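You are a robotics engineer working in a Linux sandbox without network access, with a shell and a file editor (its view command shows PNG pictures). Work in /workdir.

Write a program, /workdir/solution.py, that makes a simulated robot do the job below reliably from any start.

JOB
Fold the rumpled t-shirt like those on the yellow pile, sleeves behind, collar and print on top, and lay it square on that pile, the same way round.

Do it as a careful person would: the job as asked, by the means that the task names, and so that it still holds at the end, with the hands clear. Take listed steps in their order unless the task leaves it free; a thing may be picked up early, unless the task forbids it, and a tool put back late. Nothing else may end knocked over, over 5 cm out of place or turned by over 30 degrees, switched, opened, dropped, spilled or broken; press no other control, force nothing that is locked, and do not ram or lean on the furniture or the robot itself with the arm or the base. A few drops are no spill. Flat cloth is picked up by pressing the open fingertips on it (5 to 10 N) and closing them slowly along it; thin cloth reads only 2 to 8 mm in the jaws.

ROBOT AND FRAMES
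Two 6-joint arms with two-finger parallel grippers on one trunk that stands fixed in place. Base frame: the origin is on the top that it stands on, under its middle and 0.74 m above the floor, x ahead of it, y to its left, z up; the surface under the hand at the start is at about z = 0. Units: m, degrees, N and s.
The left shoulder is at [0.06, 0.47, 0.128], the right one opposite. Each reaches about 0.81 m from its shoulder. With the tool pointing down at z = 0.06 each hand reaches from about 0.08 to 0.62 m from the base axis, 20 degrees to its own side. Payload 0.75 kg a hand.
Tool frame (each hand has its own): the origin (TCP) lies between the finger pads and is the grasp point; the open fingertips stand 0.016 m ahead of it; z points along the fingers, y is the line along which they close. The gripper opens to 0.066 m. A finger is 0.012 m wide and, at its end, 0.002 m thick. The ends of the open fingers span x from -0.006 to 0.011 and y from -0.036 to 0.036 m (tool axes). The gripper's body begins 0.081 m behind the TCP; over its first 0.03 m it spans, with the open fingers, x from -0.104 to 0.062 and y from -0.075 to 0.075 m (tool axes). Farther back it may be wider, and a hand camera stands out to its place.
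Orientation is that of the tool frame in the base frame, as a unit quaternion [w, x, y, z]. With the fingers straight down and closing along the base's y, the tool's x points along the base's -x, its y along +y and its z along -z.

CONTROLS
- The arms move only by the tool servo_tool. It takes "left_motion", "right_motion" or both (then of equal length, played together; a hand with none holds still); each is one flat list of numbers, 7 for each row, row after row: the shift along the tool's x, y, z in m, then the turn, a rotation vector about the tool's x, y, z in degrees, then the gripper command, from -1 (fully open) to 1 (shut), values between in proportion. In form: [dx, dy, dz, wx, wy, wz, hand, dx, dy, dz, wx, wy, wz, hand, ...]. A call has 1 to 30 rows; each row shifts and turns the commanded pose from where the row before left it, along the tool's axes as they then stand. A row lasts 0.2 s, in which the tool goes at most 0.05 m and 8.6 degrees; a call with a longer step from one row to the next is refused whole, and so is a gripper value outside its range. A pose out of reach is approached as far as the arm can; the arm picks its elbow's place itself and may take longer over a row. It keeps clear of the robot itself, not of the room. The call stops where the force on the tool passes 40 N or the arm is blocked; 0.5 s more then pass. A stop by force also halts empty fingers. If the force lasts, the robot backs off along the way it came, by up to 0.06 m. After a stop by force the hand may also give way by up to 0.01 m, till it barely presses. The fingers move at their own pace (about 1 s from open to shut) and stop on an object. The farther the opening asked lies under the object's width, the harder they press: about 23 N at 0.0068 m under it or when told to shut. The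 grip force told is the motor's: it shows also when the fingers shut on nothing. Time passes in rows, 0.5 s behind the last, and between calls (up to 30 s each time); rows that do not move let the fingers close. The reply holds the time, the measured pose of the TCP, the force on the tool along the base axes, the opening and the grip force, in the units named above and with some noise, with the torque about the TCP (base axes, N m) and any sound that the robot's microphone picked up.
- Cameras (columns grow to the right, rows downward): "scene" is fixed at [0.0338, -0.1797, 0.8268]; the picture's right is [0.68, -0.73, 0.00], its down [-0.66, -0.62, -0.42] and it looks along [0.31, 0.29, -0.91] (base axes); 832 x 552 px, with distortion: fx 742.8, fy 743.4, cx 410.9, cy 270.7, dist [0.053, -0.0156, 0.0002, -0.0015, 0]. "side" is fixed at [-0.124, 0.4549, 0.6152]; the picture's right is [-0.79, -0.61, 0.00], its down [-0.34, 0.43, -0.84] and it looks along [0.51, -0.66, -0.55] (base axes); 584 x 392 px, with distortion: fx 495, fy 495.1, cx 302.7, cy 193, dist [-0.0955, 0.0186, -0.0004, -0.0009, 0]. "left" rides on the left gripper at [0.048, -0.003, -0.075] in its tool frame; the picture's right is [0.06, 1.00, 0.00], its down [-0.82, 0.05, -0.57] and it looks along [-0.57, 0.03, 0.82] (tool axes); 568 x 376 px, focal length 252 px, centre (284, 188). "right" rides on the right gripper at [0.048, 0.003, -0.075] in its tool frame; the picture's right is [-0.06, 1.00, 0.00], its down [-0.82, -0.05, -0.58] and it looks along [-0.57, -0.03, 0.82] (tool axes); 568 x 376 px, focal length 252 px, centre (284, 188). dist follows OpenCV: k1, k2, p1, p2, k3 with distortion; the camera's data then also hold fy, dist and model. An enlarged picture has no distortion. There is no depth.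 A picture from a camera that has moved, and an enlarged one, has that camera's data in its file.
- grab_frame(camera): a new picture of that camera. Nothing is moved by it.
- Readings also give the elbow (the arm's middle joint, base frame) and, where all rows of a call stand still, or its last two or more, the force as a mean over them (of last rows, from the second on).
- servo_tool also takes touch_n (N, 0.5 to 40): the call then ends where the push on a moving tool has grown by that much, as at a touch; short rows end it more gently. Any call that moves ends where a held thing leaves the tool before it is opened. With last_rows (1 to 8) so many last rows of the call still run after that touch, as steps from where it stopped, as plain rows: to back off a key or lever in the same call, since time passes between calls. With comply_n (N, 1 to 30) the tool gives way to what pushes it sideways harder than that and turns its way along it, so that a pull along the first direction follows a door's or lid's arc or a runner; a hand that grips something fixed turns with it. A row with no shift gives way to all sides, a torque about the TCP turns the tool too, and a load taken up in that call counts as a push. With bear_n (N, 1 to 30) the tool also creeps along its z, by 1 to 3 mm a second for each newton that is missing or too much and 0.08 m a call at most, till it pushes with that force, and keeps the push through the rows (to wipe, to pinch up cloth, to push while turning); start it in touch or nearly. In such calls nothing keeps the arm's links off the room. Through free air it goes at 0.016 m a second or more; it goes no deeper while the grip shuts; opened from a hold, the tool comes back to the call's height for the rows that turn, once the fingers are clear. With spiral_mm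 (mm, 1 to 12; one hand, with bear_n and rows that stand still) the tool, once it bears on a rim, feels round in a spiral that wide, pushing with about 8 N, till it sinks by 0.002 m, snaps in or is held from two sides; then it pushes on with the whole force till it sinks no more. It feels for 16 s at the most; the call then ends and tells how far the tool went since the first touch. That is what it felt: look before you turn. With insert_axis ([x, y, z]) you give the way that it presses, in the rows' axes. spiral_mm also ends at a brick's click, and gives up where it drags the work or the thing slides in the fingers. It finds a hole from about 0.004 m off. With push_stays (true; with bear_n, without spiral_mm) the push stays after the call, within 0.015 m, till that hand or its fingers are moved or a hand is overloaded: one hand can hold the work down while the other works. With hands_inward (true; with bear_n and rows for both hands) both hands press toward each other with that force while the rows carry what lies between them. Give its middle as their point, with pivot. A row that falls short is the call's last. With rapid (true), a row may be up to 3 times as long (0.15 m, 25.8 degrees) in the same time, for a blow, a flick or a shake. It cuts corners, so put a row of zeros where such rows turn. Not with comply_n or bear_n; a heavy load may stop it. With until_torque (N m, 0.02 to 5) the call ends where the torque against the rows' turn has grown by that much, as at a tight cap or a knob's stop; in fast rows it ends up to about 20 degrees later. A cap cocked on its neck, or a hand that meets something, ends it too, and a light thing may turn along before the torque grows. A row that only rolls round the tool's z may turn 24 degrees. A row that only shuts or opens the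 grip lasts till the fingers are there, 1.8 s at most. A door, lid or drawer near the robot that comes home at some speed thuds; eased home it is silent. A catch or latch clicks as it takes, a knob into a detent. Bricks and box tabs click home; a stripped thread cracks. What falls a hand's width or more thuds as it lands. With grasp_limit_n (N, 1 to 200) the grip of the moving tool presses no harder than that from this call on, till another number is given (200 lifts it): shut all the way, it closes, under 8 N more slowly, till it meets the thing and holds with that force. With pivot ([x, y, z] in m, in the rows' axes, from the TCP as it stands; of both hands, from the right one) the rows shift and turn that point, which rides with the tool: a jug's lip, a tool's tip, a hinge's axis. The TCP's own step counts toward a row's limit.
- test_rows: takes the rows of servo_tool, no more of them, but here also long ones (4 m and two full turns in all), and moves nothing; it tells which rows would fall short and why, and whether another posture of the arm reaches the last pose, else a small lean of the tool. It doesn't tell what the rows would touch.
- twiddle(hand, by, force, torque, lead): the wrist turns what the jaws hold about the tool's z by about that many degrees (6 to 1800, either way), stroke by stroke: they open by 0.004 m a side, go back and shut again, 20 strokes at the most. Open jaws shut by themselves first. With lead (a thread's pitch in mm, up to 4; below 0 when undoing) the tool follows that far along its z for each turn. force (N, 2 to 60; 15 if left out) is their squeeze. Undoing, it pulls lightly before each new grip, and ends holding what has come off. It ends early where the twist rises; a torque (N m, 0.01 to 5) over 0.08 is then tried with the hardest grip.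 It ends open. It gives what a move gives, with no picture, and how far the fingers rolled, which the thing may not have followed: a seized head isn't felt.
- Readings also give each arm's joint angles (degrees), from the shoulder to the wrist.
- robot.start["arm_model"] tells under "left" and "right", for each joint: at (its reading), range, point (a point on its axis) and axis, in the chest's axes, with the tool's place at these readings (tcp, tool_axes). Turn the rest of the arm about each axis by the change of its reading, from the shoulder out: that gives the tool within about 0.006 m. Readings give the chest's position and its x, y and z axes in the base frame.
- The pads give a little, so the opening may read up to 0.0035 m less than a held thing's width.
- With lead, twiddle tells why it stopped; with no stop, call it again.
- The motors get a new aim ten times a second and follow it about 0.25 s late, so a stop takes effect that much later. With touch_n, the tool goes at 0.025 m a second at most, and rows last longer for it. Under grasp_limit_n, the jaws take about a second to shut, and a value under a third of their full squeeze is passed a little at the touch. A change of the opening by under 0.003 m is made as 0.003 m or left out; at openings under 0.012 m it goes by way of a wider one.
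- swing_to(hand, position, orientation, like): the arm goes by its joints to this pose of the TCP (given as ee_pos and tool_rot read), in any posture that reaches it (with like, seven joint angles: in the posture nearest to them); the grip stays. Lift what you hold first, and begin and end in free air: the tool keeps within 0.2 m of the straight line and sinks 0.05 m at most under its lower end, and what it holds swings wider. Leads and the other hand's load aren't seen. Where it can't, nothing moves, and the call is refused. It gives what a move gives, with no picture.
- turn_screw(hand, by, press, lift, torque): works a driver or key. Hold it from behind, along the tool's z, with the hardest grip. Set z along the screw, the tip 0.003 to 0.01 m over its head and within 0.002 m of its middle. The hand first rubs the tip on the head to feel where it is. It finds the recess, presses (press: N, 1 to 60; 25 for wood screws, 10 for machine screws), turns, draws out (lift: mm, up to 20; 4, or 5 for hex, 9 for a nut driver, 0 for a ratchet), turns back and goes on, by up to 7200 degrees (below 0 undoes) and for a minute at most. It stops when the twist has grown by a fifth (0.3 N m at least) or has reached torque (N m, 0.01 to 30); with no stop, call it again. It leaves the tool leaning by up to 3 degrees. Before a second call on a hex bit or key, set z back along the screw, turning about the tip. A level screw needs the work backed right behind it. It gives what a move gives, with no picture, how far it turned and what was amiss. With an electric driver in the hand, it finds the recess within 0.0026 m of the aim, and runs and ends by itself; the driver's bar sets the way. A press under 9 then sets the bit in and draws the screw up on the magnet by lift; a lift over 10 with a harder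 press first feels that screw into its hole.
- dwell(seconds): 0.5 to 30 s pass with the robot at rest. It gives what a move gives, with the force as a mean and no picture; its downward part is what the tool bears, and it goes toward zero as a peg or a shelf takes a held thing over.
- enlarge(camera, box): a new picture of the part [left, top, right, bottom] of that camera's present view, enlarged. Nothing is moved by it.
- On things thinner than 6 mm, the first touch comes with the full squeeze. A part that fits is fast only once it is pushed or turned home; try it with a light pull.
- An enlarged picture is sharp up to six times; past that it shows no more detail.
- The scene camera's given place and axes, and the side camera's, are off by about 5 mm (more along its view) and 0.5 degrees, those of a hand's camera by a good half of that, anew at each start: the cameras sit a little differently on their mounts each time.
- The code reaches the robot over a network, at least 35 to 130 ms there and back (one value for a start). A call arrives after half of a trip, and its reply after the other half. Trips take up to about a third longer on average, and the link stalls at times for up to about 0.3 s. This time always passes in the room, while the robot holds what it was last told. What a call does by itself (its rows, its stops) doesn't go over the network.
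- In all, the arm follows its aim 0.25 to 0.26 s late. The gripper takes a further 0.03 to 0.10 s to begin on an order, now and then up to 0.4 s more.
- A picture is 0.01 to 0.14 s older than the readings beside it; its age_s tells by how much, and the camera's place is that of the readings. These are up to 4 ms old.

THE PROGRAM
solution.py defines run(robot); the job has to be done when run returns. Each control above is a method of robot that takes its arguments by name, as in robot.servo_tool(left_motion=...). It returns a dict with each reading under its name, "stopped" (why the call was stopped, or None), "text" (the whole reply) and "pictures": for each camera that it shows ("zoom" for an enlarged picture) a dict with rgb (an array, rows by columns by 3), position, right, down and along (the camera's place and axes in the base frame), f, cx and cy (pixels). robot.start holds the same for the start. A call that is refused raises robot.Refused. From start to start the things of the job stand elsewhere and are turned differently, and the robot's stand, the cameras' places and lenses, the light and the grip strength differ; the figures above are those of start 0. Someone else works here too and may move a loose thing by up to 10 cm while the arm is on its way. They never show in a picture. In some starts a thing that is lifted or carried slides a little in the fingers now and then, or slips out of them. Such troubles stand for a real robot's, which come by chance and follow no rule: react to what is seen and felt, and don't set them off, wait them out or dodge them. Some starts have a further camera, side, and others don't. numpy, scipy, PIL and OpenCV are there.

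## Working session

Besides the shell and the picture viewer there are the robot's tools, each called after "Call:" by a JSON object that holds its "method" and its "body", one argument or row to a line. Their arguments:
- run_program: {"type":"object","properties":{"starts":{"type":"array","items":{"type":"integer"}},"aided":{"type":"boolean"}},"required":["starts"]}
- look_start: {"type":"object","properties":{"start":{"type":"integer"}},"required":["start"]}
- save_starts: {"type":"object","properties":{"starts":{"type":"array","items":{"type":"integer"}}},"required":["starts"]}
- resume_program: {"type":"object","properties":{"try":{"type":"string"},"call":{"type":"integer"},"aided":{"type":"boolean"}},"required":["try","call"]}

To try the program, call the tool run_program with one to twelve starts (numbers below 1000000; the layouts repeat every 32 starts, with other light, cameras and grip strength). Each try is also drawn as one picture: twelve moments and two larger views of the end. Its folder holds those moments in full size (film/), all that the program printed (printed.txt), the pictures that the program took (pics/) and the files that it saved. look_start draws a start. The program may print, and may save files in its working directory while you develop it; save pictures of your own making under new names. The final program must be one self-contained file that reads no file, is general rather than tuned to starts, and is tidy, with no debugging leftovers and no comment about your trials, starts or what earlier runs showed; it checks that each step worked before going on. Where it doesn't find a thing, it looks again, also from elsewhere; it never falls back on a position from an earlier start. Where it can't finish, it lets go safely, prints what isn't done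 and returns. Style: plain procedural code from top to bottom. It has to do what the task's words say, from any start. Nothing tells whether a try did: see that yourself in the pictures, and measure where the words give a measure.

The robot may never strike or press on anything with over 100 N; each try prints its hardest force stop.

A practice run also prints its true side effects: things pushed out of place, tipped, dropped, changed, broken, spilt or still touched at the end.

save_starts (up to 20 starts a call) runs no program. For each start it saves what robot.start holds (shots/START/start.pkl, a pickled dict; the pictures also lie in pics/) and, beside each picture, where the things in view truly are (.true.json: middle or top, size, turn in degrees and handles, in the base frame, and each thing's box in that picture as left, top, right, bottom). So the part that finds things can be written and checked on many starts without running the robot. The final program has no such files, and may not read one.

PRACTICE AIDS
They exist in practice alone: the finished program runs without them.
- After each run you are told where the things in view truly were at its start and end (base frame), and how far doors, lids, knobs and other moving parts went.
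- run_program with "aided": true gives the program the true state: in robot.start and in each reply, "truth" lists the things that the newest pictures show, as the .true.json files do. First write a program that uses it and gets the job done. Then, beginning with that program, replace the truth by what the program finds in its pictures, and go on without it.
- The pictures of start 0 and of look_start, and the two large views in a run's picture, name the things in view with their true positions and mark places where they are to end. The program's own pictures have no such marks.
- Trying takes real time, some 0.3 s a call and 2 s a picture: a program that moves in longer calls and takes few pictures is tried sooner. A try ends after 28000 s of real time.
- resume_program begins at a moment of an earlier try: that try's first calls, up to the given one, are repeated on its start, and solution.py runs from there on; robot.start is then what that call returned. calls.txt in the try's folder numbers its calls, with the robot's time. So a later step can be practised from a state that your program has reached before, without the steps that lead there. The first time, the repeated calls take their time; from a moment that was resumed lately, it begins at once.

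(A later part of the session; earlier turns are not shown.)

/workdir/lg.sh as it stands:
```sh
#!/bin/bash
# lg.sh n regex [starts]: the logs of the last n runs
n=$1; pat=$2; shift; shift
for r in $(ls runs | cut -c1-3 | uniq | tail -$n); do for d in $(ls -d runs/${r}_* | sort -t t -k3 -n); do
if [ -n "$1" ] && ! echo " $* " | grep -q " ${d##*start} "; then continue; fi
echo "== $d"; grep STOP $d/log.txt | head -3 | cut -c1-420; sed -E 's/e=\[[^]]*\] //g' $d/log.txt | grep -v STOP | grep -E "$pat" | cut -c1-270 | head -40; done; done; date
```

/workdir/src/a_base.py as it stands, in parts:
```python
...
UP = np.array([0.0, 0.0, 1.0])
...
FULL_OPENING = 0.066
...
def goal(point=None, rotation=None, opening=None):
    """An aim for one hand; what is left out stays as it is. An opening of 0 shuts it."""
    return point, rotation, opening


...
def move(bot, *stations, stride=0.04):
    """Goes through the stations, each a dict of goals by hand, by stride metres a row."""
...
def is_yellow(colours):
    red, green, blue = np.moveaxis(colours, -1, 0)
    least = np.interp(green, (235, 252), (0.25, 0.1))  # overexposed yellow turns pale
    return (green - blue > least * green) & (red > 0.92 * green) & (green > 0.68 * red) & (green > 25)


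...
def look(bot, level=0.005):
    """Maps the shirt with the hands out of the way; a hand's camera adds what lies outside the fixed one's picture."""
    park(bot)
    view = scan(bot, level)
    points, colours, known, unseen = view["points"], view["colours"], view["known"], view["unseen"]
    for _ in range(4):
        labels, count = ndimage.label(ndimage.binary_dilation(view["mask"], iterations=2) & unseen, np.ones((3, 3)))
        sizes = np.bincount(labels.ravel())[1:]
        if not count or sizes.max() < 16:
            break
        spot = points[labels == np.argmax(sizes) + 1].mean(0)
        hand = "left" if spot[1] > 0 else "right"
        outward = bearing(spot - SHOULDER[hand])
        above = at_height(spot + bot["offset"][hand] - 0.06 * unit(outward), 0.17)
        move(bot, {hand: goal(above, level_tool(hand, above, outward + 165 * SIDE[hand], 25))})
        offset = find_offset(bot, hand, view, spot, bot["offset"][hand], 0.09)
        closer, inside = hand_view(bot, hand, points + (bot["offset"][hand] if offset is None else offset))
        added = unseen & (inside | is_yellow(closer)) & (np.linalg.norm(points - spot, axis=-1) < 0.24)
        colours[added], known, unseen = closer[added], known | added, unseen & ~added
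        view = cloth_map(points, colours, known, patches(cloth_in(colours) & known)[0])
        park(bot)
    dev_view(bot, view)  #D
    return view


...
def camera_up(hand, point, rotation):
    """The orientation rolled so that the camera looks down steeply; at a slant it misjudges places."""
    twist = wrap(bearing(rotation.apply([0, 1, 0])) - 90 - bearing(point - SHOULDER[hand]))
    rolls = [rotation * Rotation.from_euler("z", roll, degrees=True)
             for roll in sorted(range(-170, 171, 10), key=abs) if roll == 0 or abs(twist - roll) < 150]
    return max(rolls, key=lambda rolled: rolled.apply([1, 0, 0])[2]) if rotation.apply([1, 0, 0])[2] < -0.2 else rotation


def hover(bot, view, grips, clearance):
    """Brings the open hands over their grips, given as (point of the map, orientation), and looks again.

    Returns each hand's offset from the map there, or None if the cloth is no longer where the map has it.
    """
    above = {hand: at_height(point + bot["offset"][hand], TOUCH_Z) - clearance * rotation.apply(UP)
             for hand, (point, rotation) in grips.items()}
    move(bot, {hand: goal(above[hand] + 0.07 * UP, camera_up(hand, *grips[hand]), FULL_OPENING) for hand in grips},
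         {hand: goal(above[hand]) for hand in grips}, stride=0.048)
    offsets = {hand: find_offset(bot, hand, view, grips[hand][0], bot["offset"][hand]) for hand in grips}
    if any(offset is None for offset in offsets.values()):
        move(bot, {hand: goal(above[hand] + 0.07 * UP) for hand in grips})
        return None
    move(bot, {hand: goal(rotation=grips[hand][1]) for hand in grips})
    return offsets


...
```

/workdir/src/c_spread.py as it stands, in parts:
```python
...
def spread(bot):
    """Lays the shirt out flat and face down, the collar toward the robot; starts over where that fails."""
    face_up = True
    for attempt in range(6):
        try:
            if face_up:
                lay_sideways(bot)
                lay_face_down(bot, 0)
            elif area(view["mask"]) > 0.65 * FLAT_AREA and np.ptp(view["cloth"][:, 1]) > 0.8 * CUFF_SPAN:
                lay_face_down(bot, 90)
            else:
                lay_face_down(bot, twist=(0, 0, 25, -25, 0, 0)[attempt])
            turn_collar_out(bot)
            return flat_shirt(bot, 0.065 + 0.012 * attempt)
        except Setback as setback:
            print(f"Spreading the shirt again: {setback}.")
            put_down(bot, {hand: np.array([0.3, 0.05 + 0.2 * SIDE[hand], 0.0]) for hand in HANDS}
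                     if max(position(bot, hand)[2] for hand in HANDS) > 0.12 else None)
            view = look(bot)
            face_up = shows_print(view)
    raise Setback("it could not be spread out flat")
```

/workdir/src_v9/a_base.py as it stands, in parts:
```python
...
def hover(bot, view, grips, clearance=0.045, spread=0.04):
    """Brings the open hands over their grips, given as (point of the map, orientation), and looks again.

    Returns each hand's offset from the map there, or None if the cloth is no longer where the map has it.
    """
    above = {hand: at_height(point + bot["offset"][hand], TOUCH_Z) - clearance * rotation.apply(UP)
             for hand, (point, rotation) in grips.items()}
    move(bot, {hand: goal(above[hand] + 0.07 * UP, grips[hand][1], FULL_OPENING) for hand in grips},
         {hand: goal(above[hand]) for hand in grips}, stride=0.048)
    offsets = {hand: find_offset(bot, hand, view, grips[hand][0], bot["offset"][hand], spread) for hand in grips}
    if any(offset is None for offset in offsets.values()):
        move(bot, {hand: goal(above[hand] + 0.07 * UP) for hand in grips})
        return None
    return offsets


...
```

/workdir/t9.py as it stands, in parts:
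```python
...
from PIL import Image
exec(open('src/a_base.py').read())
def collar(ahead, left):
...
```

```bash
cd /workdir && ./lg.sh 1 "flat |half slant|packet|trial miss|END|beyond|strip|side |NOTE"; grep -h STOP runs/088_*/log.txt | cut -c1-700
```

```text
== runs/088_start7
#21 STOP None [left hand out of reach, approached as far as the arm can: row 17 (row 17: joint 6 at its end (1 is ] l: p=[0.4772, 0.0831, 0.1502] aim=[0.48, 0.0763, 0.1496] F=[-11.8, 11.3, -1.6] j=[40.0, 27.3, 0.0, 69.6, 9.4, 59.6, 174.8] r: p=[0.1815, -0.0383, 0.1515] aim=[0.1812, -0.035, 0.1538] F=[-3.6, -14.1, -4.9] j=[74.6, 18.8, 0.0, 79.2, -0.8, 82.5, 112.9]
#22 STOP None [left hand out of reach, approached as far as the arm can: row 1 (row 1: joint 6 at its end (1 is at] l: p=[0.4795, 0.0814, 0.1495] aim=[0.4888, 0.0561, 0.1431] F=[-14.3, 12.4, -1.8] j=[40.0, 27.8, 0.0, 68.9, 9.3, 59.5, 174.9] r: p=[0.1775, -0.0271, 0.148] aim=[0.1725, -0.0123, 0.1475] F=[-3.2, -16.7, -4.4] j=[75.5, 20.9, 0.0, 76.6, -0.9, 83.1, 114.7]
#23 STOP None [left hand out of reach, approached as far as the arm can: row 1 (row 1: joint 6 at its end (1 is at] l: p=[0.4796, 0.08, 0.1487] aim=[0.4976, 0.0358, 0.1366] F=[-11.6, 10.0, -2.0] j=[40.0, 28.0, 0.0, 68.9, 9.7, 59.3, 175.0] r: p=[0.1738, -0.0141, 0.1443] aim=[0.1637, 0.0103, 0.1413] F=[-4.5, -15.8, -4.9] j=[76.4, 23.4, 0.0, 73.5, -0.8, 83.6, 116.9]
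#61 flat {hem=[0.532, 0.0731, 0.0] heading=-2.5766} [0.3662 0.3641] -0.2297 0.2183 0.1118
== runs/088_start8
#255 STOP None [right hand out of reach, approached as far as the arm can: row 17 (row 17: joint 6 at its end (1 is ] l: p=[0.2642, 0.0081, 0.1558] aim=[0.2628, 0.0061, 0.1566] F=[-7.1, 15.1, -5.1] j=[61.2, 22.9, 0.0, 73.4, 13.1, 74.2, 117.2] r: p=[0.4704, -0.1366, 0.1625] aim=[0.4755, -0.1274, 0.157] F=[-12.6, -11.7, -4.4] j=[39.2, 23.1, 0.0, 72.1, -0.3, 68.1, 174.4]
#256 STOP None [right hand out of reach, approached as far as the arm can: row 1 (row 1: joint 6 at its end (1 is at] l: p=[0.2623, -0.0036, 0.1528] aim=[0.2588, -0.0183, 0.1505] F=[-8.1, 14.9, -3.3] j=[62.0, 24.6, 0.0, 71.5, 13.2, 73.8, 119.5] r: p=[0.4715, -0.1358, 0.1626] aim=[0.4841, -0.1102, 0.151] F=[-12.5, -10.7, -3.4] j=[39.2, 23.3, 0.0, 71.7, -0.3, 68.0, 174.4]
#257 STOP None [right hand out of reach, approached as far as the arm can: row 1 (row 1: joint 6 at its end (1 is at] l: p=[0.2597, -0.0167, 0.1509] aim=[0.2549, -0.0426, 0.1444] F=[-7.1, 16.6, -3.9] j=[62.9, 26.4, 0.0, 68.9, 13.2, 73.6, 122.6] r: p=[0.4719, -0.1354, 0.1616] aim=[0.4926, -0.0929, 0.1449] F=[-14.0, -11.4, -3.6] j=[39.2, 23.5, 0.0, 71.6, -0.3, 68.0, 174.4]
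#171 flat {hem=[0.5506, 0.0855, 0.0] heading=-3.7420} [0.3519 0.3564] -0.2224 0.2220 0.1139
#254 flat {hem=[0.5408, 0.0766, 0.0] heading=-7.6330} [0.3701 0.3708] -0.2394 0.1879 0.1137
== runs/088_start22
#53 STOP None [right hand out of reach, approached as far as the arm can: row 18 (row 18: joint 6 at its end (1 is ] l: p=[0.2663, -0.0176, 0.1535] aim=[0.2675, -0.0222, 0.1548] F=[-8.3, 17.2, -3.8] j=[61.9, 26.2, 0.0, 69.3, 14.4, 72.3, 122.2] r: p=[0.472, -0.1483, 0.1614] aim=[0.4785, -0.1342, 0.1557] F=[-12.7, -11.2, -4.9] j=[37.3, 21.3, 0.0, 75.2, 1.8, 66.0, 175.2]
#54 STOP None [right hand out of reach, approached as far as the arm can: row 1 (row 1: joint 6 at its end (1 is at] l: p=[0.2649, -0.0308, 0.1505] aim=[0.264, -0.0468, 0.149] F=[-8.5, 18.1, -4.1] j=[62.7, 28.2, 0.0, 66.7, 14.4, 72.0, 125.0] r: p=[0.473, -0.1478, 0.1606] aim=[0.4868, -0.1183, 0.1499] F=[-13.1, -9.9, -4.4] j=[37.3, 21.6, 0.0, 74.9, 1.8, 66.0, 175.2]
#55 STOP None [right hand out of reach, approached as far as the arm can: row 1 (row 1: joint 6 at its end (1 is at] l: p=[0.263, -0.0443, 0.1474] aim=[0.2606, -0.0714, 0.1431] F=[-9.6, 18.9, -5.4] j=[63.6, 30.4, 0.0, 63.7, 14.2, 71.9, 127.6] r: p=[0.4731, -0.1473, 0.1601] aim=[0.495, -0.1025, 0.1441] F=[-10.1, -9.0, -2.3] j=[37.4, 21.7, 0.0, 74.8, 1.8, 66.0, 175.5]
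#52 flat {hem=[0.543, 0.0786, 0.0] heading=-2.0045} [0.3766 0.3871] -0.2346 0.2211 0.1176
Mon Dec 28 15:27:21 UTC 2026
#53 STOP None [right hand out of reach, approached as far as the arm can: row 18 (row 18: joint 6 at its end (1 is ] l: p=[0.2663, -0.0176, 0.1535] aim=[0.2675, -0.0222, 0.1548] F=[-8.3, 17.2, -3.8] j=[61.9, 26.2, 0.0, 69.3, 14.4, 72.3, 122.2] r: p=[0.472, -0.1483, 0.1614] aim=[0.4785, -0.1342, 0.1557] F=[-12.7, -11.2, -4.9] j=[37.3, 21.3, 0.0, 75.2, 1.8, 66.0, 175.2]
#54 STOP None [right hand out of reach, approached as far as the arm can: row 1 (row 1: joint 6 at its end (1 is at] l: p=[0.2649, -0.0308, 0.1505] aim=[0.264, -0.0468, 0.149] F=[-8.5, 18.1, -4.1] j=[62.7, 28.2, 0.0, 66.7, 14.4, 72.0, 125.0] r: p=[0.473, -0.1478, 0.1606] aim=[0.4868, -0.1183, 0.1499] F=[-13.1, -9.9, -4.4] j=[37.3, 21.6, 0.0, 74.9, 1.8, 66.0, 175.2]
#55 STOP None [right hand out of reach, approached as far as the arm can: row 1 (row 1: joint 6 at its end (1 is at] l: p=[0.263, -0.0443, 0.1474] aim=[0.2606, -0.0714, 0.1431] F=[-9.6, 18.9, -5.4] j=[63.6, 30.4, 0.0, 63.7, 14.2, 71.9, 127.6] r: p=[0.4731, -0.1473, 0.1601] aim=[0.495, -0.1025, 0.1441] F=[-10.1, -9.0, -2.3] j=[37.4, 21.7, 0.0, 74.8, 1.8, 66.0, 175.5]
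#56 STOP None [right hand out of reach, approached as far as the arm can: row 1 (row 1: joint 6 at its end (1 is at] l: p=[0.262, -0.058, 0.1445] aim=[0.2571, -0.0959, 0.1373] F=[-10.0, 19.9, -4.7] j=[64.4, 33.0, 0.0, 60.0, 14.1, 72.4, 130.7] r: p=[0.4746, -0.1466, 0.1599] aim=[0.5033, -0.0866, 0.1383] F=[-6.5, -4.9, -0.6] j=[37.2, 21.8, 0.0, 74.8, 2.2, 65.6, 175.4]
#21 STOP None [left hand out of reach, approached as far as the arm can: row 17 (row 17: joint 6 at its end (1 is ] l: p=[0.4772, 0.0831, 0.1502] aim=[0.48, 0.0763, 0.1496] F=[-11.8, 11.3, -1.6] j=[40.0, 27.3, 0.0, 69.6, 9.4, 59.6, 174.8] r: p=[0.1815, -0.0383, 0.1515] aim=[0.1812, -0.035, 0.1538] F=[-3.6, -14.1, -4.9] j=[74.6, 18.8, 0.0, 79.2, -0.8, 82.5, 112.9]
#22 STOP None [left hand out of reach, approached as far as the arm can: row 1 (row 1: joint 6 at its end (1 is at] l: p=[0.4795, 0.0814, 0.1495] aim=[0.4888, 0.0561, 0.1431] F=[-14.3, 12.4, -1.8] j=[40.0, 27.8, 0.0, 68.9, 9.3, 59.5, 174.9] r: p=[0.1775, -0.0271, 0.148] aim=[0.1725, -0.0123, 0.1475] F=[-3.2, -16.7, -4.4] j=[75.5, 20.9, 0.0, 76.6, -0.9, 83.1, 114.7]
#23 STOP None [left hand out of reach, approached as far as the arm can: row 1 (row 1: joint 6 at its end (1 is at] l: p=[0.4796, 0.08, 0.1487] aim=[0.4976, 0.0358, 0.1366] F=[-11.6, 10.0, -2.0] j=[40.0, 28.0, 0.0, 68.9, 9.7, 59.3, 175.0] r: p=[0.1738, -0.0141, 0.1443] aim=[0.1637, 0.0103, 0.1413] F=[-4.5, -15.8, -4.9] j=[76.4, 23.4, 0.0, 73.5, -0.8, 83.6, 116.9]
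#24 STOP None [left hand out of reach, approached as far as the arm can: row 1 (row 1: joint 6 at its end (1 is at] l: p=[0.4803, 0.079, 0.1491] aim=[0.5064, 0.0156, 0.1301] F=[-7.2, 4.6, 1.6] j=[39.9, 28.0, 0.0, 68.9, 10.1, 58.9, 174.9] r: p=[0.1694, -0.0025, 0.1399] aim=[0.155, 0.033, 0.135] F=[-3.3, -17.4, -3.8] j=[77.1, 25.6, 0.0, 70.8, -0.7, 84.0, 118.7]
#62 STOP None [right hand out of reach, approached as far as the arm can: row 18 (row 18: joint 6 at its end (1 is ] l: p=[0.2805, -0.0131, 0.1545] aim=[0.276, -0.0153, 0.155] F=[-8.1, 15.6, -2.9] j=[60.5, 26.9, 0.0, 67.7, 13.9, 73.6, 121.2] r: p=[0.462, -0.1375, 0.1621] aim=[0.4713, -0.12, 0.1566] F=[-10.0, -8.8, -1.8] j=[39.0, 24.6, 0.0, 69.1, 1.6, 73.8, 175.2]
#63 STOP None [right hand out of reach, approached as far as the arm can: row 1 (row 1: joint 6 at its end (1 is at] l: p=[0.2785, -0.026, 0.1516] aim=[0.273, -0.0395, 0.1492] F=[-8.8, 15.5, -2.3] j=[61.3, 28.8, 0.0, 65.2, 14.0, 73.4, 124.0] r: p=[0.4621, -0.1371, 0.1613] aim=[0.4792, -0.1033, 0.1509] F=[-12.7, -10.3, -4.1] j=[39.0, 24.7, 0.0, 69.1, 1.6, 73.8, 175.2]
#64 STOP None [right hand out of reach, approached as far as the arm can: row 1 (row 1: joint 6 at its end (1 is at] l: p=[0.2777, -0.0388, 0.1496] aim=[0.27, -0.0637, 0.1434] F=[-8.3, 17.1, -3.4] j=[62.1, 30.8, 0.0, 62.4, 13.9, 73.3, 126.4] r: p=[0.4629, -0.1362, 0.16] aim=[0.487, -0.0867, 0.1451] F=[-13.7, -10.4, -3.3] j=[39.0, 24.9, 0.0, 68.9, 1.8, 73.6, 175.3]
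#255 STOP None [right hand out of reach, approached as far as the arm can: row 17 (row 17: joint 6 at its end (1 is ] l: p=[0.2642, 0.0081, 0.1558] aim=[0.2628, 0.0061, 0.1566] F=[-7.1, 15.1, -5.1] j=[61.2, 22.9, 0.0, 73.4, 13.1, 74.2, 117.2] r: p=[0.4704, -0.1366, 0.1625] aim=[0.4755, -0.1274, 0.157] F=[-12.6, -11.7, -4.4] j=[39.2, 23.1, 0.0, 72.1, -0.3, 68.1, 174.4]
#256 STOP None [right hand out of reach, approached as far as the arm can: row 1 (row 1: joint 6 at its end (1 is at] l: p=[0.2623, -0.0036, 0.1528] aim=[0.2588, -0.0183, 0.1505] F=[-8.1, 14.9, -3.3] j=[62.0, 24.6, 0.0, 71.5, 13.2, 73.8, 119.5] r: p=[0.4715, -0.1358, 0.1626] aim=[0.4841, -0.1102, 0.151] F=[-12.5, -10.7, -3.4] j=[39.2, 23.3, 0.0, 71.7, -0.3, 68.0, 174.4]
#257 STOP None [right hand out of reach, approached as far as the arm can: row 1 (row 1: joint 6 at its end (1 is at] l: p=[0.2597, -0.0167, 0.1509] aim=[0.2549, -0.0426, 0.1444] F=[-7.1, 16.6, -3.9] j=[62.9, 26.4, 0.0, 68.9, 13.2, 73.6, 122.6] r: p=[0.4719, -0.1354, 0.1616] aim=[0.4926, -0.0929, 0.1449] F=[-14.0, -11.4, -3.6] j=[39.2, 23.5, 0.0, 71.6, -0.3, 68.0, 174.4]
#258 STOP None [right hand out of reach, approached as far as the arm can: row 1 (row 1: joint 6 at its end (1 is at] l: p=[0.258, -0.0276, 0.1473] aim=[0.2509, -0.067, 0.1384] F=[-7.0, 15.5, -3.2] j=[63.6, 28.1, 0.0, 66.9, 13.2, 73.2, 124.9] r: p=[0.4733, -0.1342, 0.1613] aim=[0.5012, -0.0757, 0.1389] F=[-14.4, -11.1, -4.0] j=[39.2, 23.8, 0.0, 71.3, -0.3, 68.0, 174.4]
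```

```bash
cd /workdir && ./multi.py last look 200
```

```text
(no output)
```

View /workdir/v/a.png

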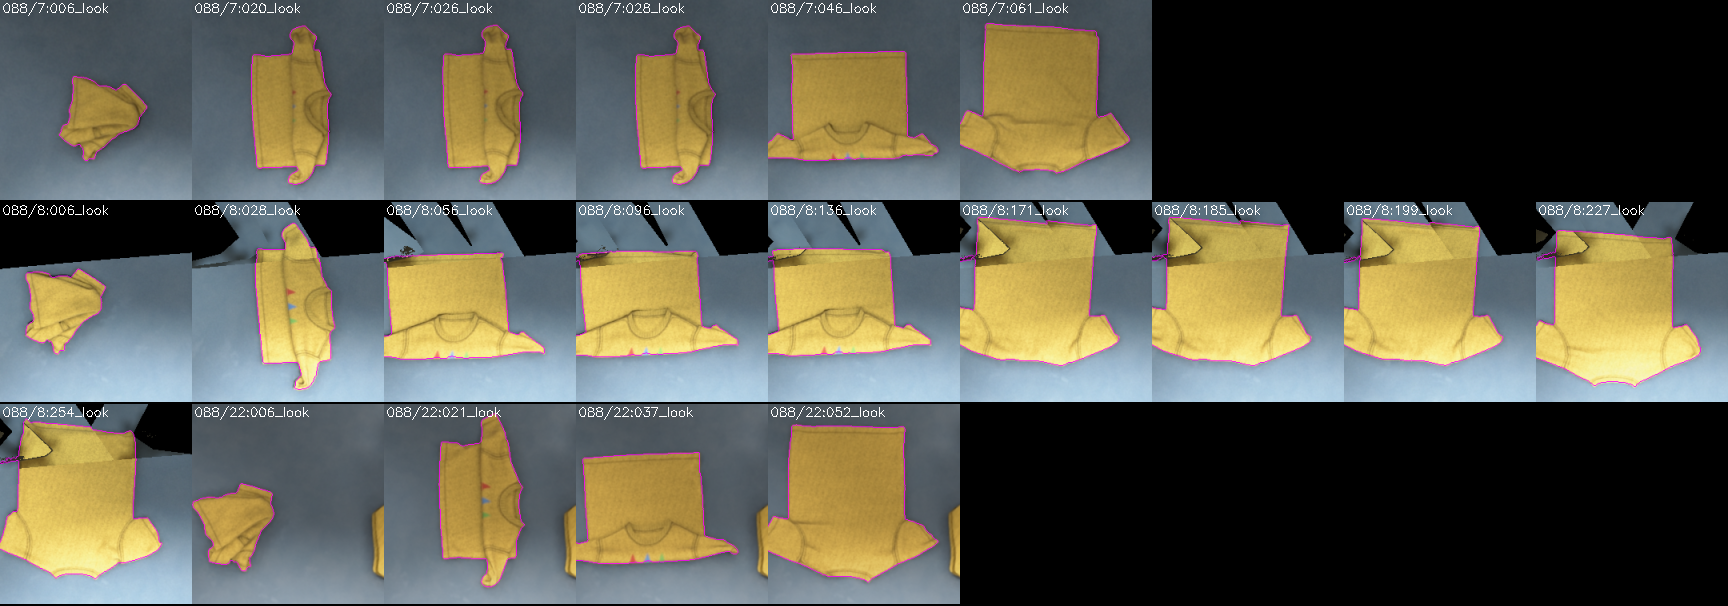

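```bash
cd /workdir && for r in 085 086 088; do for d in runs/${r}_*; do echo $d $(stat -c %y $(ls -tr $d/d*.png | head -1) | cut -c12-19) $(stat -c %y $(ls -tr $d/d*.png | tail -1) | cut -c12-19) $(tail -1 $d/calls.txt | cut -c1-30) $(ls $d/pics | wc -l); done; done; nproc; uptime; ls runs/088_start8/pics | head -60 | tr '\n' ' '
```

```text
runs/085_start6 06:18:08 06:21:26 139 225.7 s servo_tool 12
runs/086_start1 06:26:29 06:39:52 144 221.1 s servo_tool 70
runs/086_start10 06:26:14 06:41:02 140 214.6 s servo_tool 70
runs/086_start13 06:26:14 06:43:17 176 255.2 s servo_tool 72
runs/086_start2 06:26:27 06:42:04 154 255.2 s servo_tool 72
runs/086_start21 06:26:14 06:43:35 158 240.5 s servo_tool 72
runs/086_start22 06:26:15 06:41:12 138 234.5 s servo_tool 72
runs/086_start30 06:26:15 06:41:11 142 232.1 s servo_tool 70
runs/086_start7 06:26:15 06:43:13 143 231.6 s servo_tool 72
runs/088_start22 15:03:41 15:14:45 59 102.5 s servo_tool 32
runs/088_start7 15:03:40 15:16:18 67 114.2 s servo_tool 36
runs/088_start8 15:03:41 15:26:11 261 420.8 s servo_tool 164
2
 15:27:55 up 19:17,  0 users,  load average: 0.00, 0.00, 0.00
000_left.json 000_left.png 000_right.json 000_right.png 000_scene.json 000_scene.png 000_side.json 000_side.png 002_right.json 002_right.png 004_right.json 004_right.png 006_scene.json 006_scene.png 008_left.json 008_left.png 009_right.json 009_right.png 023_scene.json 023_scene.png 025_left.json 025_left.png 026_left.json 026_left.png 030_left.json 030_left.png 031_left.json 031_left.png 035_left.json 035_left.png 036_right.json 036_right.png 052_scene.json 052_scene.png 054_left.json 054_left.png 055_left.json 055_left.png 059_left.json 059_left.png 060_left.json 060_left.png 064_left.json 064_left.png 065_left.json 065_left.png 069_left.json 069_left.png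 070_right.json 070_right.png 099_scene.json 099_scene.png 101_left.json 101_left.png 102_left.json 102_left.png 106_left.json 106_left.png 107_left.json 107_left.png 
```

```bash
cd /workdir && grep -v "^#[0-9]* look" runs/088_start8/log.txt | grep -v STOP | sed -E 's/e=\[[^]]*\] //g' | cut -c1-190 | sed -n 1,75p
```

```text
#2 pile [0.282, -0.285, 0.0] 0.0000 0.1840 0.1660 0.1020
#4 pile [0.2793, -0.2806, 0.0] 1.5482 0.1839 0.1692 0.0000
#8 match left [0.2723, 0.2038] shift [0.004, 0.006] total [0.004, 0.006] score 0.9492
#9 match right [0.4087, 0.0296] shift [-0.004, 0.0] total [-0.004, 0.0] score 0.9919
#14 pinch t=17.4 l: p=[0.2779, 0.2078, 0.0208] miss=[0.0016, -0.002] Fz=7.8 gap=0.0035; r: p=[0.4031, 0.0311, 0.0219] miss=[-0.0016, 0.0015] Fz=4.9 gap=0.0016;
#22 match left [0.4553, 0.0405] shift [-0.002, 0.002] total [0.002, 0.008] score 0.9578
#26 match left [0.4804, 0.1119] shift [-0.004, 0.002] total [0.0, 0.008] score 0.9808
#30 match left [0.533, 0.0268] shift [0.002, 0.0] total [0.006, 0.006] score 0.9342
#31 match right [0.1429, 0.0061] shift [-0.004, -0.004] total [-0.008, -0.004] score 0.9217
#37 pinch t=60.5 l: p=[0.5384, 0.0287, 0.0193] miss=[-0.0006, -0.0041] Fz=7.5 gap=0.0024; r: p=[0.1322, 0.0011, 0.0178] miss=[-0.0027, -0.001] Fz=14.8 gap=0.0024;
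#42 ELBOW [0.021, 0.5001, 0.431] [0.25, 0.3231, 0.1288]
#46 match left [0.4487, 0.129] shift [0.0, 0.0] total [0.005, 0.006] score 0.9780
#50 match left [0.4512, 0.2848] shift [-0.008, -0.002] total [-0.003, 0.004] score 0.9292
#54 match left [0.4603, 0.0182] shift [0.006, 0.006] total [0.011, 0.012] score 0.9817
#56 body [0.4671, 0.1282, 0.0] 3.0766 0.2896 0.0835
#58 match left [0.4477, 0.3064] shift [-0.008, -0.006] total [-0.003, 0.0] score 0.8710
#59 match right [0.468, -0.004] shift [0.024, 0.008] total [0.018, 0.006] score 0.9658
#66 pinch t=108.6 l: p=[0.439, 0.3068, 0.0158] miss=[-0.0057, 0.0004] Fz=16.0 gap=0.0; r: p=[0.4846, 0.0037, 0.0272] miss=[-0.0014, 0.0017] Fz=7.6 gap=0.0022;
#73 pinch t=115.7 l: p=[0.4491, 0.301, 0.0162] miss=[0.0042, -0.0014] Fz=6.7 gap=0.0;
#80 pinch t=122.8 l: p=[0.4431, 0.2968, 0.0151] miss=[-0.002, -0.0016] Fz=11.4 gap=0.0;
#86 match left [0.4492, 0.1225] shift [0.0, 0.0] total [0.001, 0.003] score 0.9743
#90 match left [0.4619, 0.0118] shift [0.006, 0.01] total [0.007, 0.013] score 0.9869
#94 match left [0.4715, 0.2201] shift [-0.004, 0.0] total [-0.003, 0.003] score 0.9533
#96 body [0.476, 0.1231, 0.0] 1.9442 0.2951 0.0836
#98 match left [0.4491, 0.2962] shift [-0.006, -0.004] total [-0.005, -0.001] score 0.8630
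#99 match right [0.4692, -0.0099] shift [0.006, 0.0] total [0.012, 0.002] score 0.9763
#106 pinch t=162.3 l: p=[0.44, 0.2941, 0.0155] miss=[-0.0041, -0.0011] Fz=16.9 gap=0.0; r: p=[0.4798, -0.0043, 0.0264] miss=[-0.0014, 0.0036] Fz=11.9 gap=0.0024;
#113 pinch t=169.4 l: p=[0.4496, 0.2903, 0.016] miss=[0.0054, -0.0009] Fz=6.9 gap=0.0;
#120 pinch t=176.8 l: p=[0.441, 0.2861, 0.0151] miss=[-0.0034, -0.0011] Fz=12.1 gap=0.0;
#126 match left [0.4496, 0.118] shift [0.0, 0.002] total [-0.002, 0.003] score 0.9743
#130 match left [0.4688, 0.216] shift [-0.006, 0.002] total [-0.008, 0.003] score 0.9667
#134 match left [0.4632, 0.0097] shift [0.006, 0.01] total [0.004, 0.011] score 0.9854
#136 body [0.4819, 0.12, 0.0] 1.8137 0.2936 0.0844
#138 match left [0.4499, 0.2861] shift [-0.008, -0.002] total [-0.01, -0.001] score 0.8643
#139 match right [0.4702, -0.0117] shift [0.0, 0.0] total [0.009, 0.002] score 0.9834
#146 pinch t=216.1 l: p=[0.4351, 0.2852, 0.0156] miss=[-0.0048, 0.0001] Fz=19.0 gap=0.0; r: p=[0.4781, -0.0071, 0.0263] miss=[-0.0011, 0.0026] Fz=7.4 gap=0.0022;
#153 pinch t=223.4 l: p=[0.445, 0.2797, 0.016] miss=[0.0048, -0.0014] Fz=10.2 gap=0.0019;
#153 crease 0.2652
#161 match left [0.4517, 0.094] shift [0.002, 0.006] total [-0.004, 0.006] score 0.9755
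#165 match left [0.5111, 0.2006] shift [-0.004, 0.004] total [-0.01, 0.004] score 0.9525
#169 match left [0.4879, 0.0079] shift [0.002, 0.014] total [-0.004, 0.014] score 0.9937
#171 body [0.5506, 0.0855, 0.0] -3.7420 0.2949 0.1139
#171 flat {hem=[0.5506, 0.0855, 0.0] heading=-3.7420} [0.3519 0.3564] -0.2224 0.2220 0.1139
#175 match left [0.4517, 0.094] shift [0.002, 0.006] total [-0.004, 0.006] score 0.9750
#179 match left [0.5119, 0.2] shift [-0.004, 0.002] total [-0.01, 0.002] score 0.9791
#183 match left [0.4891, 0.0066] shift [0.002, 0.014] total [-0.004, 0.014] score 0.9937
#189 match left [0.4507, 0.093] shift [0.002, 0.004] total [-0.004, 0.004] score 0.9681
#193 match left [0.5017, 0.2054] shift [-0.004, 0.004] total [-0.01, 0.004] score 0.9815
#197 match left [0.4862, 0.01] shift [0.004, 0.014] total [-0.002, 0.014] score 0.9922
#201 match left [0.2731, 0.3107] shift [0.004, 0.002] total [-0.002, 0.002] score 0.9671
#202 match right [0.2576, -0.1051] shift [-0.018, -0.002] total [-0.009, 0.0] score 0.9766
#208 pinch t=318.6 l: p=[0.2723, 0.3082, 0.0184] miss=[0.0012, -0.0045] Fz=14.0 gap=0.0024; r: p=[0.2496, -0.1042, 0.0198] miss=[0.001, 0.0009] Fz=7.4 gap=0.0027;
#217 match left [0.4526, 0.084] shift [0.0, 0.004] total [-0.004, 0.005] score 0.9717
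#221 match left [0.4936, 0.1784] shift [-0.006, 0.004] total [-0.01, 0.005] score 0.9598
#225 match right [0.476, -0.0143] shift [0.0, 0.006] total [0.0, 0.007] score 0.9976
#227 body [0.5186, 0.0813, 0.0] -3.1113 0.2914 0.1186
#229 match left [0.5243, 0.212] shift [-0.006, 0.002] total [-0.01, 0.003] score 0.9894
#230 match right [0.5064, -0.0473] shift [0.008, -0.002] total [0.008, -0.001] score 0.9808
#236 pinch t=364.9 l: p=[0.5149, 0.2127, 0.0172] miss=[0.0006, -0.0023] Fz=9.3 gap=0.0024; r: p=[0.5138, -0.0433, 0.026] miss=[-0.0006, 0.005] Fz=8.7 gap=0.0022;
#236 crease 0.3200
#244 match left [0.4525, 0.085] shift [0.002, 0.004] total [-0.005, 0.006] score 0.9834
#248 match left [0.5067, 0.195] shift [-0.004, 0.002] total [-0.011, 0.004] score 0.9526
#252 match right [0.4875, -0.0] shift [0.0, 0.006] total [0.004, 0.006] score 0.9945
#254 body [0.5408, 0.0766, 0.0] -7.6330 0.2871 0.1137
#254 flat {hem=[0.5408, 0.0766, 0.0] heading=-7.6330} [0.3701 0.3708] -0.2394 0.1879 0.1137
```

```bash
cd /workdir && python3 - <<'E'
import cv2,numpy as np
d='runs/088_start8/pics/'
fs=['054_left','055_left','059_left','060_left','064_left','065_left']
ims=[cv2.imread(d+f+'.png') for f in fs]
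top=np.vstack([np.hstack(ims[:3]),np.hstack(ims[3:])])
import glob
l=[cv2.resize(cv2.imread(f),None,fx=1.55,fy=1.55) for f in sorted(glob.glob('runs/088_start8/d*look.png')) if any(k in f for k in ('_056_','_171_','_254_'))]
b=np.hstack(l); w=max(b.shape[1],top.shape[1])
cv2.imwrite('v/a.png',np.vstack([np.pad(x,((0,0),(0,w-x.shape[1]),(0,0))) for x in (top,b)]))
E
```

```text
(no output)
```

View /workdir/v/a.png

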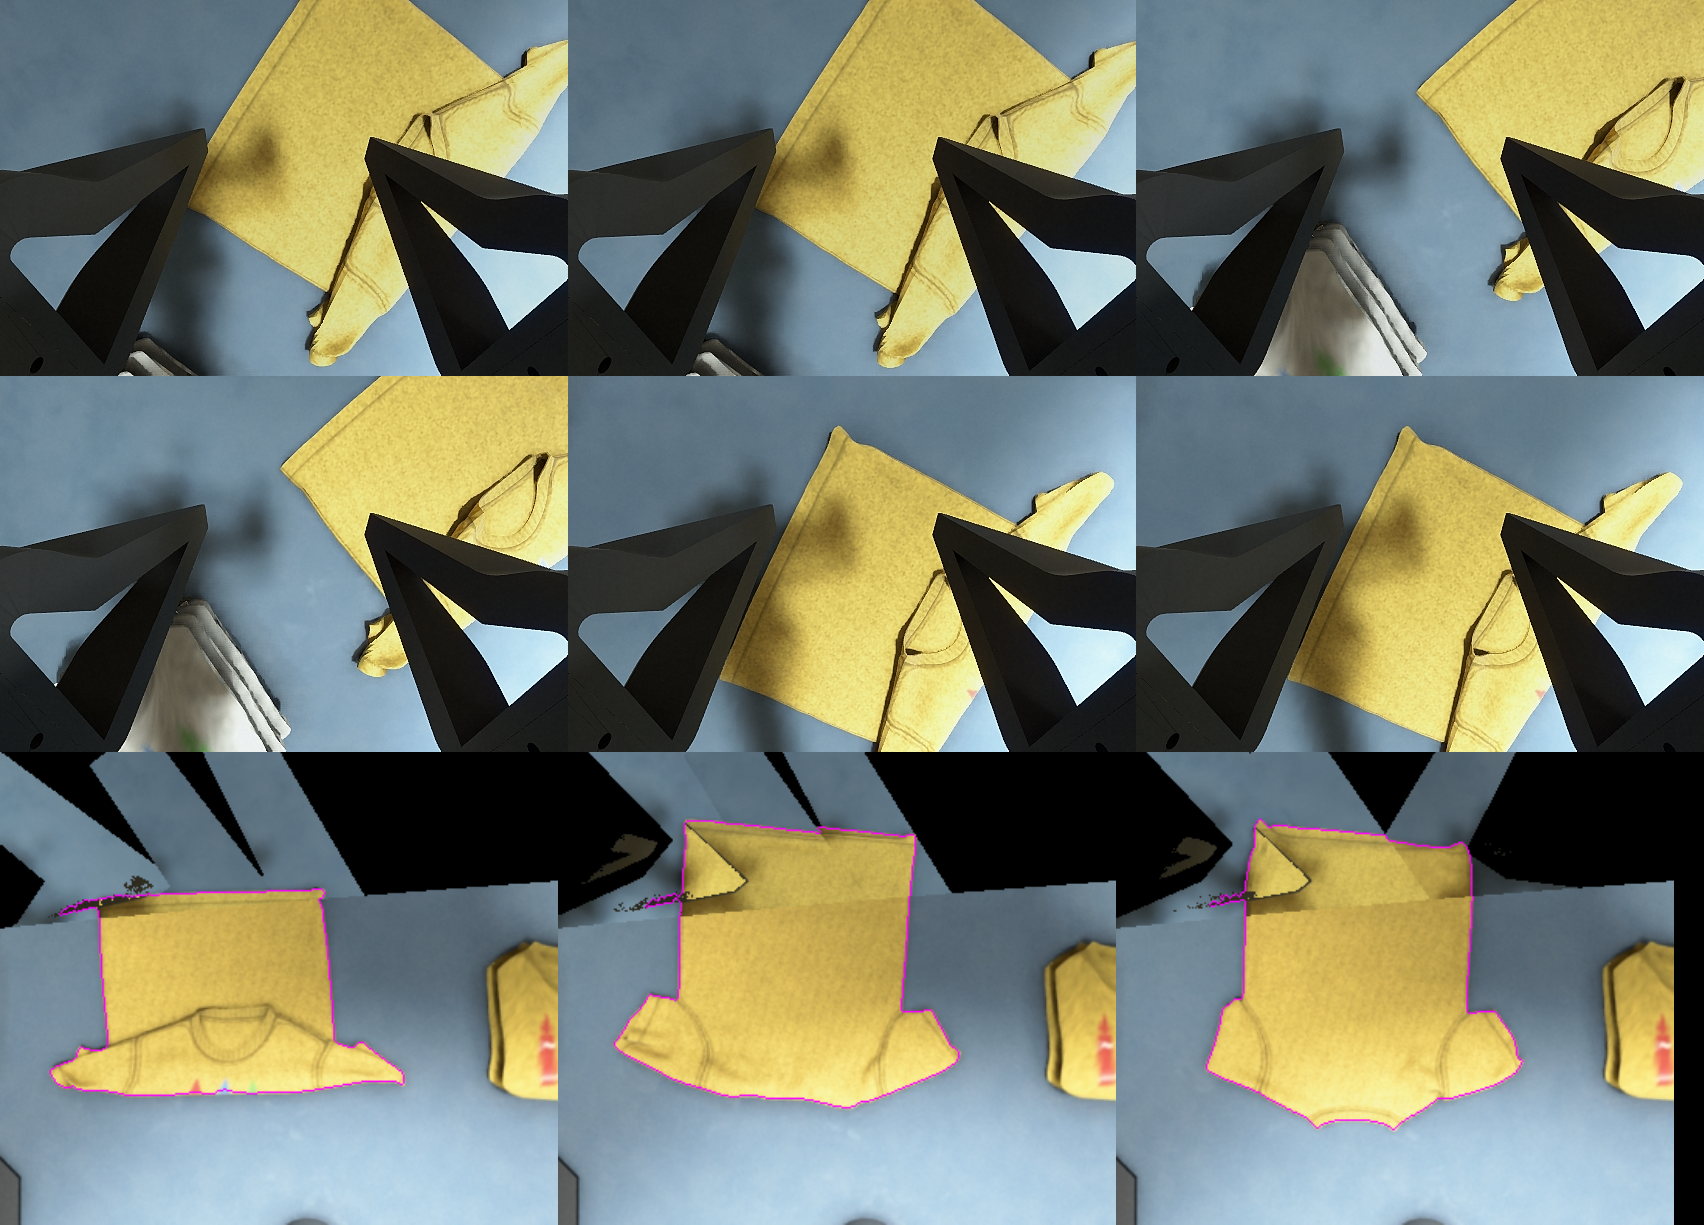

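```bash
cd /workdir && python3 - <<'E'
import re
p='src/a_base.py'; s=open(p).read()
s=s.replace('''        added = unseen & (inside | is_yellow(closer)) & (np.linalg.norm(points - spot, axis=-1) < 0.24)
''','''        inside |= is_yellow(closer) & (closer[..., 1] > 100)  # the fingers mirror the cloth, but dimly
        added = unseen & inside & (np.linalg.norm(points - spot, axis=-1) < 0.24)
''')
s=s.replace('''    move(bot, {hand: goal(above[hand] + 0.07 * UP, camera_up(hand, *grips[hand]), FULL_OPENING) for hand in grips},
         {hand: goal(above[hand]) for hand in grips}, stride=0.048)
''','''    move(bot, {hand: goal(above[hand] + 0.07 * UP, grips[hand][1], FULL_OPENING) for hand in grips},
         {hand: goal(above[hand], camera_up(hand, *grips[hand])) for hand in grips}, stride=0.048)
''')
s=s.replace('''        move(bot, {hand: goal(above[hand] + 0.07 * UP) for hand in grips})
        return None''','''        move(bot, {hand: goal(above[hand] + 0.07 * UP, grips[hand][1]) for hand in grips})
        return None''')
open(p,'w').write(s)
p='src/c_spread.py'; s=open(p).read()
s=s.replace("0.065 + 0.012 * attempt","0.055 + 0.014 * attempt")
open(p,'w').write(s)
E
./mk.sh; cat kin.py; ls runs/086_start22/pics/*scene.png; ./lg.sh 3 "look|half|packet" 22 | cut -c1-120
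```

```text
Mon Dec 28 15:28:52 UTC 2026
import numpy as np
import solution as S
from solution import *
def joints(hand, point, R):
    e,w=arm(hand,np.array(point),R); f=(w-e)/ARM_LINK; z=R.apply(UP); n=unit(bearing(w)+90)
    p=np.cross(f,z); p/=np.linalg.norm(p); s=1 if p@n>0 else -1; p=p*s
    y=R.apply([0,1,0])
    return dict(j4=round(np.degrees(np.arctan2(np.cross(n,p)@f,n@p))), j5=round(s*np.degrees(np.arccos(f@z))), j6=round(np.degrees(np.arctan2(np.cross(p,y)@-z,p@y))), wrist=np.round(w+SHOULDER[hand],3).tolist(), d=round(np.linalg.norm(w),3))
if __name__=='__main__':
    print(joints('left',[0.2658, 0.0786, 0.0591],Rotation.from_quat([-0.623, 0.725, -0.293,0.01])))
    for hand,y in (('left',0.09),('right',-0.03)):
        for yaw in (85,70):
          for lean in (10,18):
            for t in (0,15,30):
                R=tilt(tool(yaw*SIDE[hand],lean,yaw*SIDE[hand]+180),t,0)
                print(hand,yaw,lean,t,joints(hand,[0.19,y,0.03],R))
def jp(hand, point, R):
    j=joints(hand,point,R); a,b,c=j['j4'],j['j5'],j['j6']
    if b<0: a,b,c=wrap(a+180),-b,wrap(c+180)
    return (a,b,c)
def side_tool(hand, toward, lean, roll):
    return tool(toward + 90, lean, toward) * Rotation.from_euler("z", roll * SIDE[hand], degrees=True)
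runs/086_start22/pics/000_scene.png
runs/086_start22/pics/006_scene.png
runs/086_start22/pics/023_scene.png
runs/086_start22/pics/041_scene.png
runs/086_start22/pics/059_scene.png
runs/086_start22/pics/077_scene.png
runs/086_start22/pics/094_scene.png
runs/086_start22/pics/105_scene.png
runs/086_start22/pics/107_scene.png
runs/086_start22/pics/130_scene.png
== runs/086_start22
#6 look t=4.8 err {left=[0.0, 0.0, 0.0] right=[0.0, 0.0, 0.0]} own [[0.3640 0.2120 0.0020] [0.2760 0.2380 0.0150] [0.204
#20 look t=29.8 err {left=[-0.002, -0.008, 0.0] right=[-0.008, -0.012, 0.0]} own [[0.4910 0.1380 0.0020] [0.2080 0.1320 
#34 look t=54.0 err {left=[-0.005, -0.008, 0.0] right=[-0.005, -0.009, 0.0]} own [[0.4780 0.2290 0.0040] [0.4190 -0.0410
#48 look t=78.7 err {left=[-0.005, -0.009, 0.0] right=[-0.005, -0.007, 0.0]} own [[0.5500 0.1840 0.0130] [0.4900 -0.0850
#62 look t=104.0 err {left=[-0.005, -0.009, 0.0] right=[-0.003, -0.006, 0.0]} own [[0.5270 0.1300 0.0120] [0.5260 -0.070
#76 look t=134.4 err {left=[-0.005, -0.01, 0.0] right=[-0.006, -0.006, 0.0]} own [[0.5290 0.0720 0.0220] [0.5200 -0.0300
#86 half frame {hem=[0.1987, 0.033, 0.0] heading=-0.4522} 0.1509
#88 half slant -0.4522 0.2173
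#108 look t=181.6 err {left=[-0.008, -0.01, 0.0] right=[-0.009, -0.009, 0.0]} own [[0.2000 0.0710 0.0070] [0.2040 -0.028
#108 packet {middlheading=1.2189 length=0.1929 width=0.1929} 3.8172
#108 packet hem [[0.2, 0.071, 0.007], [0.204, -0.028, 0.019]] cuffs [[0.275, 0.003, 0.017], [0.279, 0.056, 0.029]] neck 
== runs/087_start22
#53 STOP None [right hand out of reach, approached as far as the arm can: row 22 (row 22: the arm would meet the ot] l: 
#54 STOP None [right hand out of reach, approached as far as the arm can: row 2 (row 2: the arm would meet the othe] l: 
#63 STOP None [left hand out of reach, approached as far as the arm can: row 5 (row 5: the arm would meet the othe] l: p
#6 look t=4.8 err {left=[0.0, 0.0, 0.0] right=[0.0, 0.0, 0.0]} own [[0.3640 0.2120 0.0020] [0.2760 0.2380 0.0150] [0.204
#21 look t=34.9 err {left=[-0.002, -0.008, 0.0] right=[-0.006, -0.004, 0.0]} own [[0.5020 0.1200 0.0020] [0.2090 0.1170 
#36 look t=68.4 err {left=[-0.003, -0.009, 0.0] right=[-0.004, -0.004, 0.0]} own [[0.4380 0.2800 0.0020] [0.4790 -0.0120
#52 look t=94.4 err {left=[-0.003, -0.01, 0.0] right=[-0.006, -0.005, 0.0]} own [[0.5340 0.2340 0.0060] [0.5360 -0.0480 
== runs/088_start22
#53 STOP None [right hand out of reach, approached as far as the arm can: row 18 (row 18: joint 6 at its end (1 is ] l: 
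#54 STOP None [right hand out of reach, approached as far as the arm can: row 1 (row 1: joint 6 at its end (1 is at] l: 
#55 STOP None [right hand out of reach, approached as far as the arm can: row 1 (row 1: joint 6 at its end (1 is at] l: 
#6 look t=4.6 err {left=[0.0, 0.0, 0.0] right=[0.0, 0.0, 0.0]} own [[0.3640 0.2120 0.0020] [0.2760 0.2380 0.0150] [0.204
#21 look t=35.0 err {left=[-0.002, -0.008, 0.0] right=[-0.006, -0.004, 0.0]} own [[0.4990 0.1270 0.0090] [0.2080 0.1220 
#37 look t=64.0 err {left=[-0.004, -0.009, 0.0] right=[-0.005, -0.004, 0.0]} own [[0.4560 0.2550 0.0020] [0.4710 -0.0380
#52 look t=88.8 err {left=[-0.004, -0.009, 0.0] right=[-0.005, -0.005, 0.0]} own [[0.5330 0.2040 0.0060] [0.5320 -0.0700
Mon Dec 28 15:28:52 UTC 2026
```

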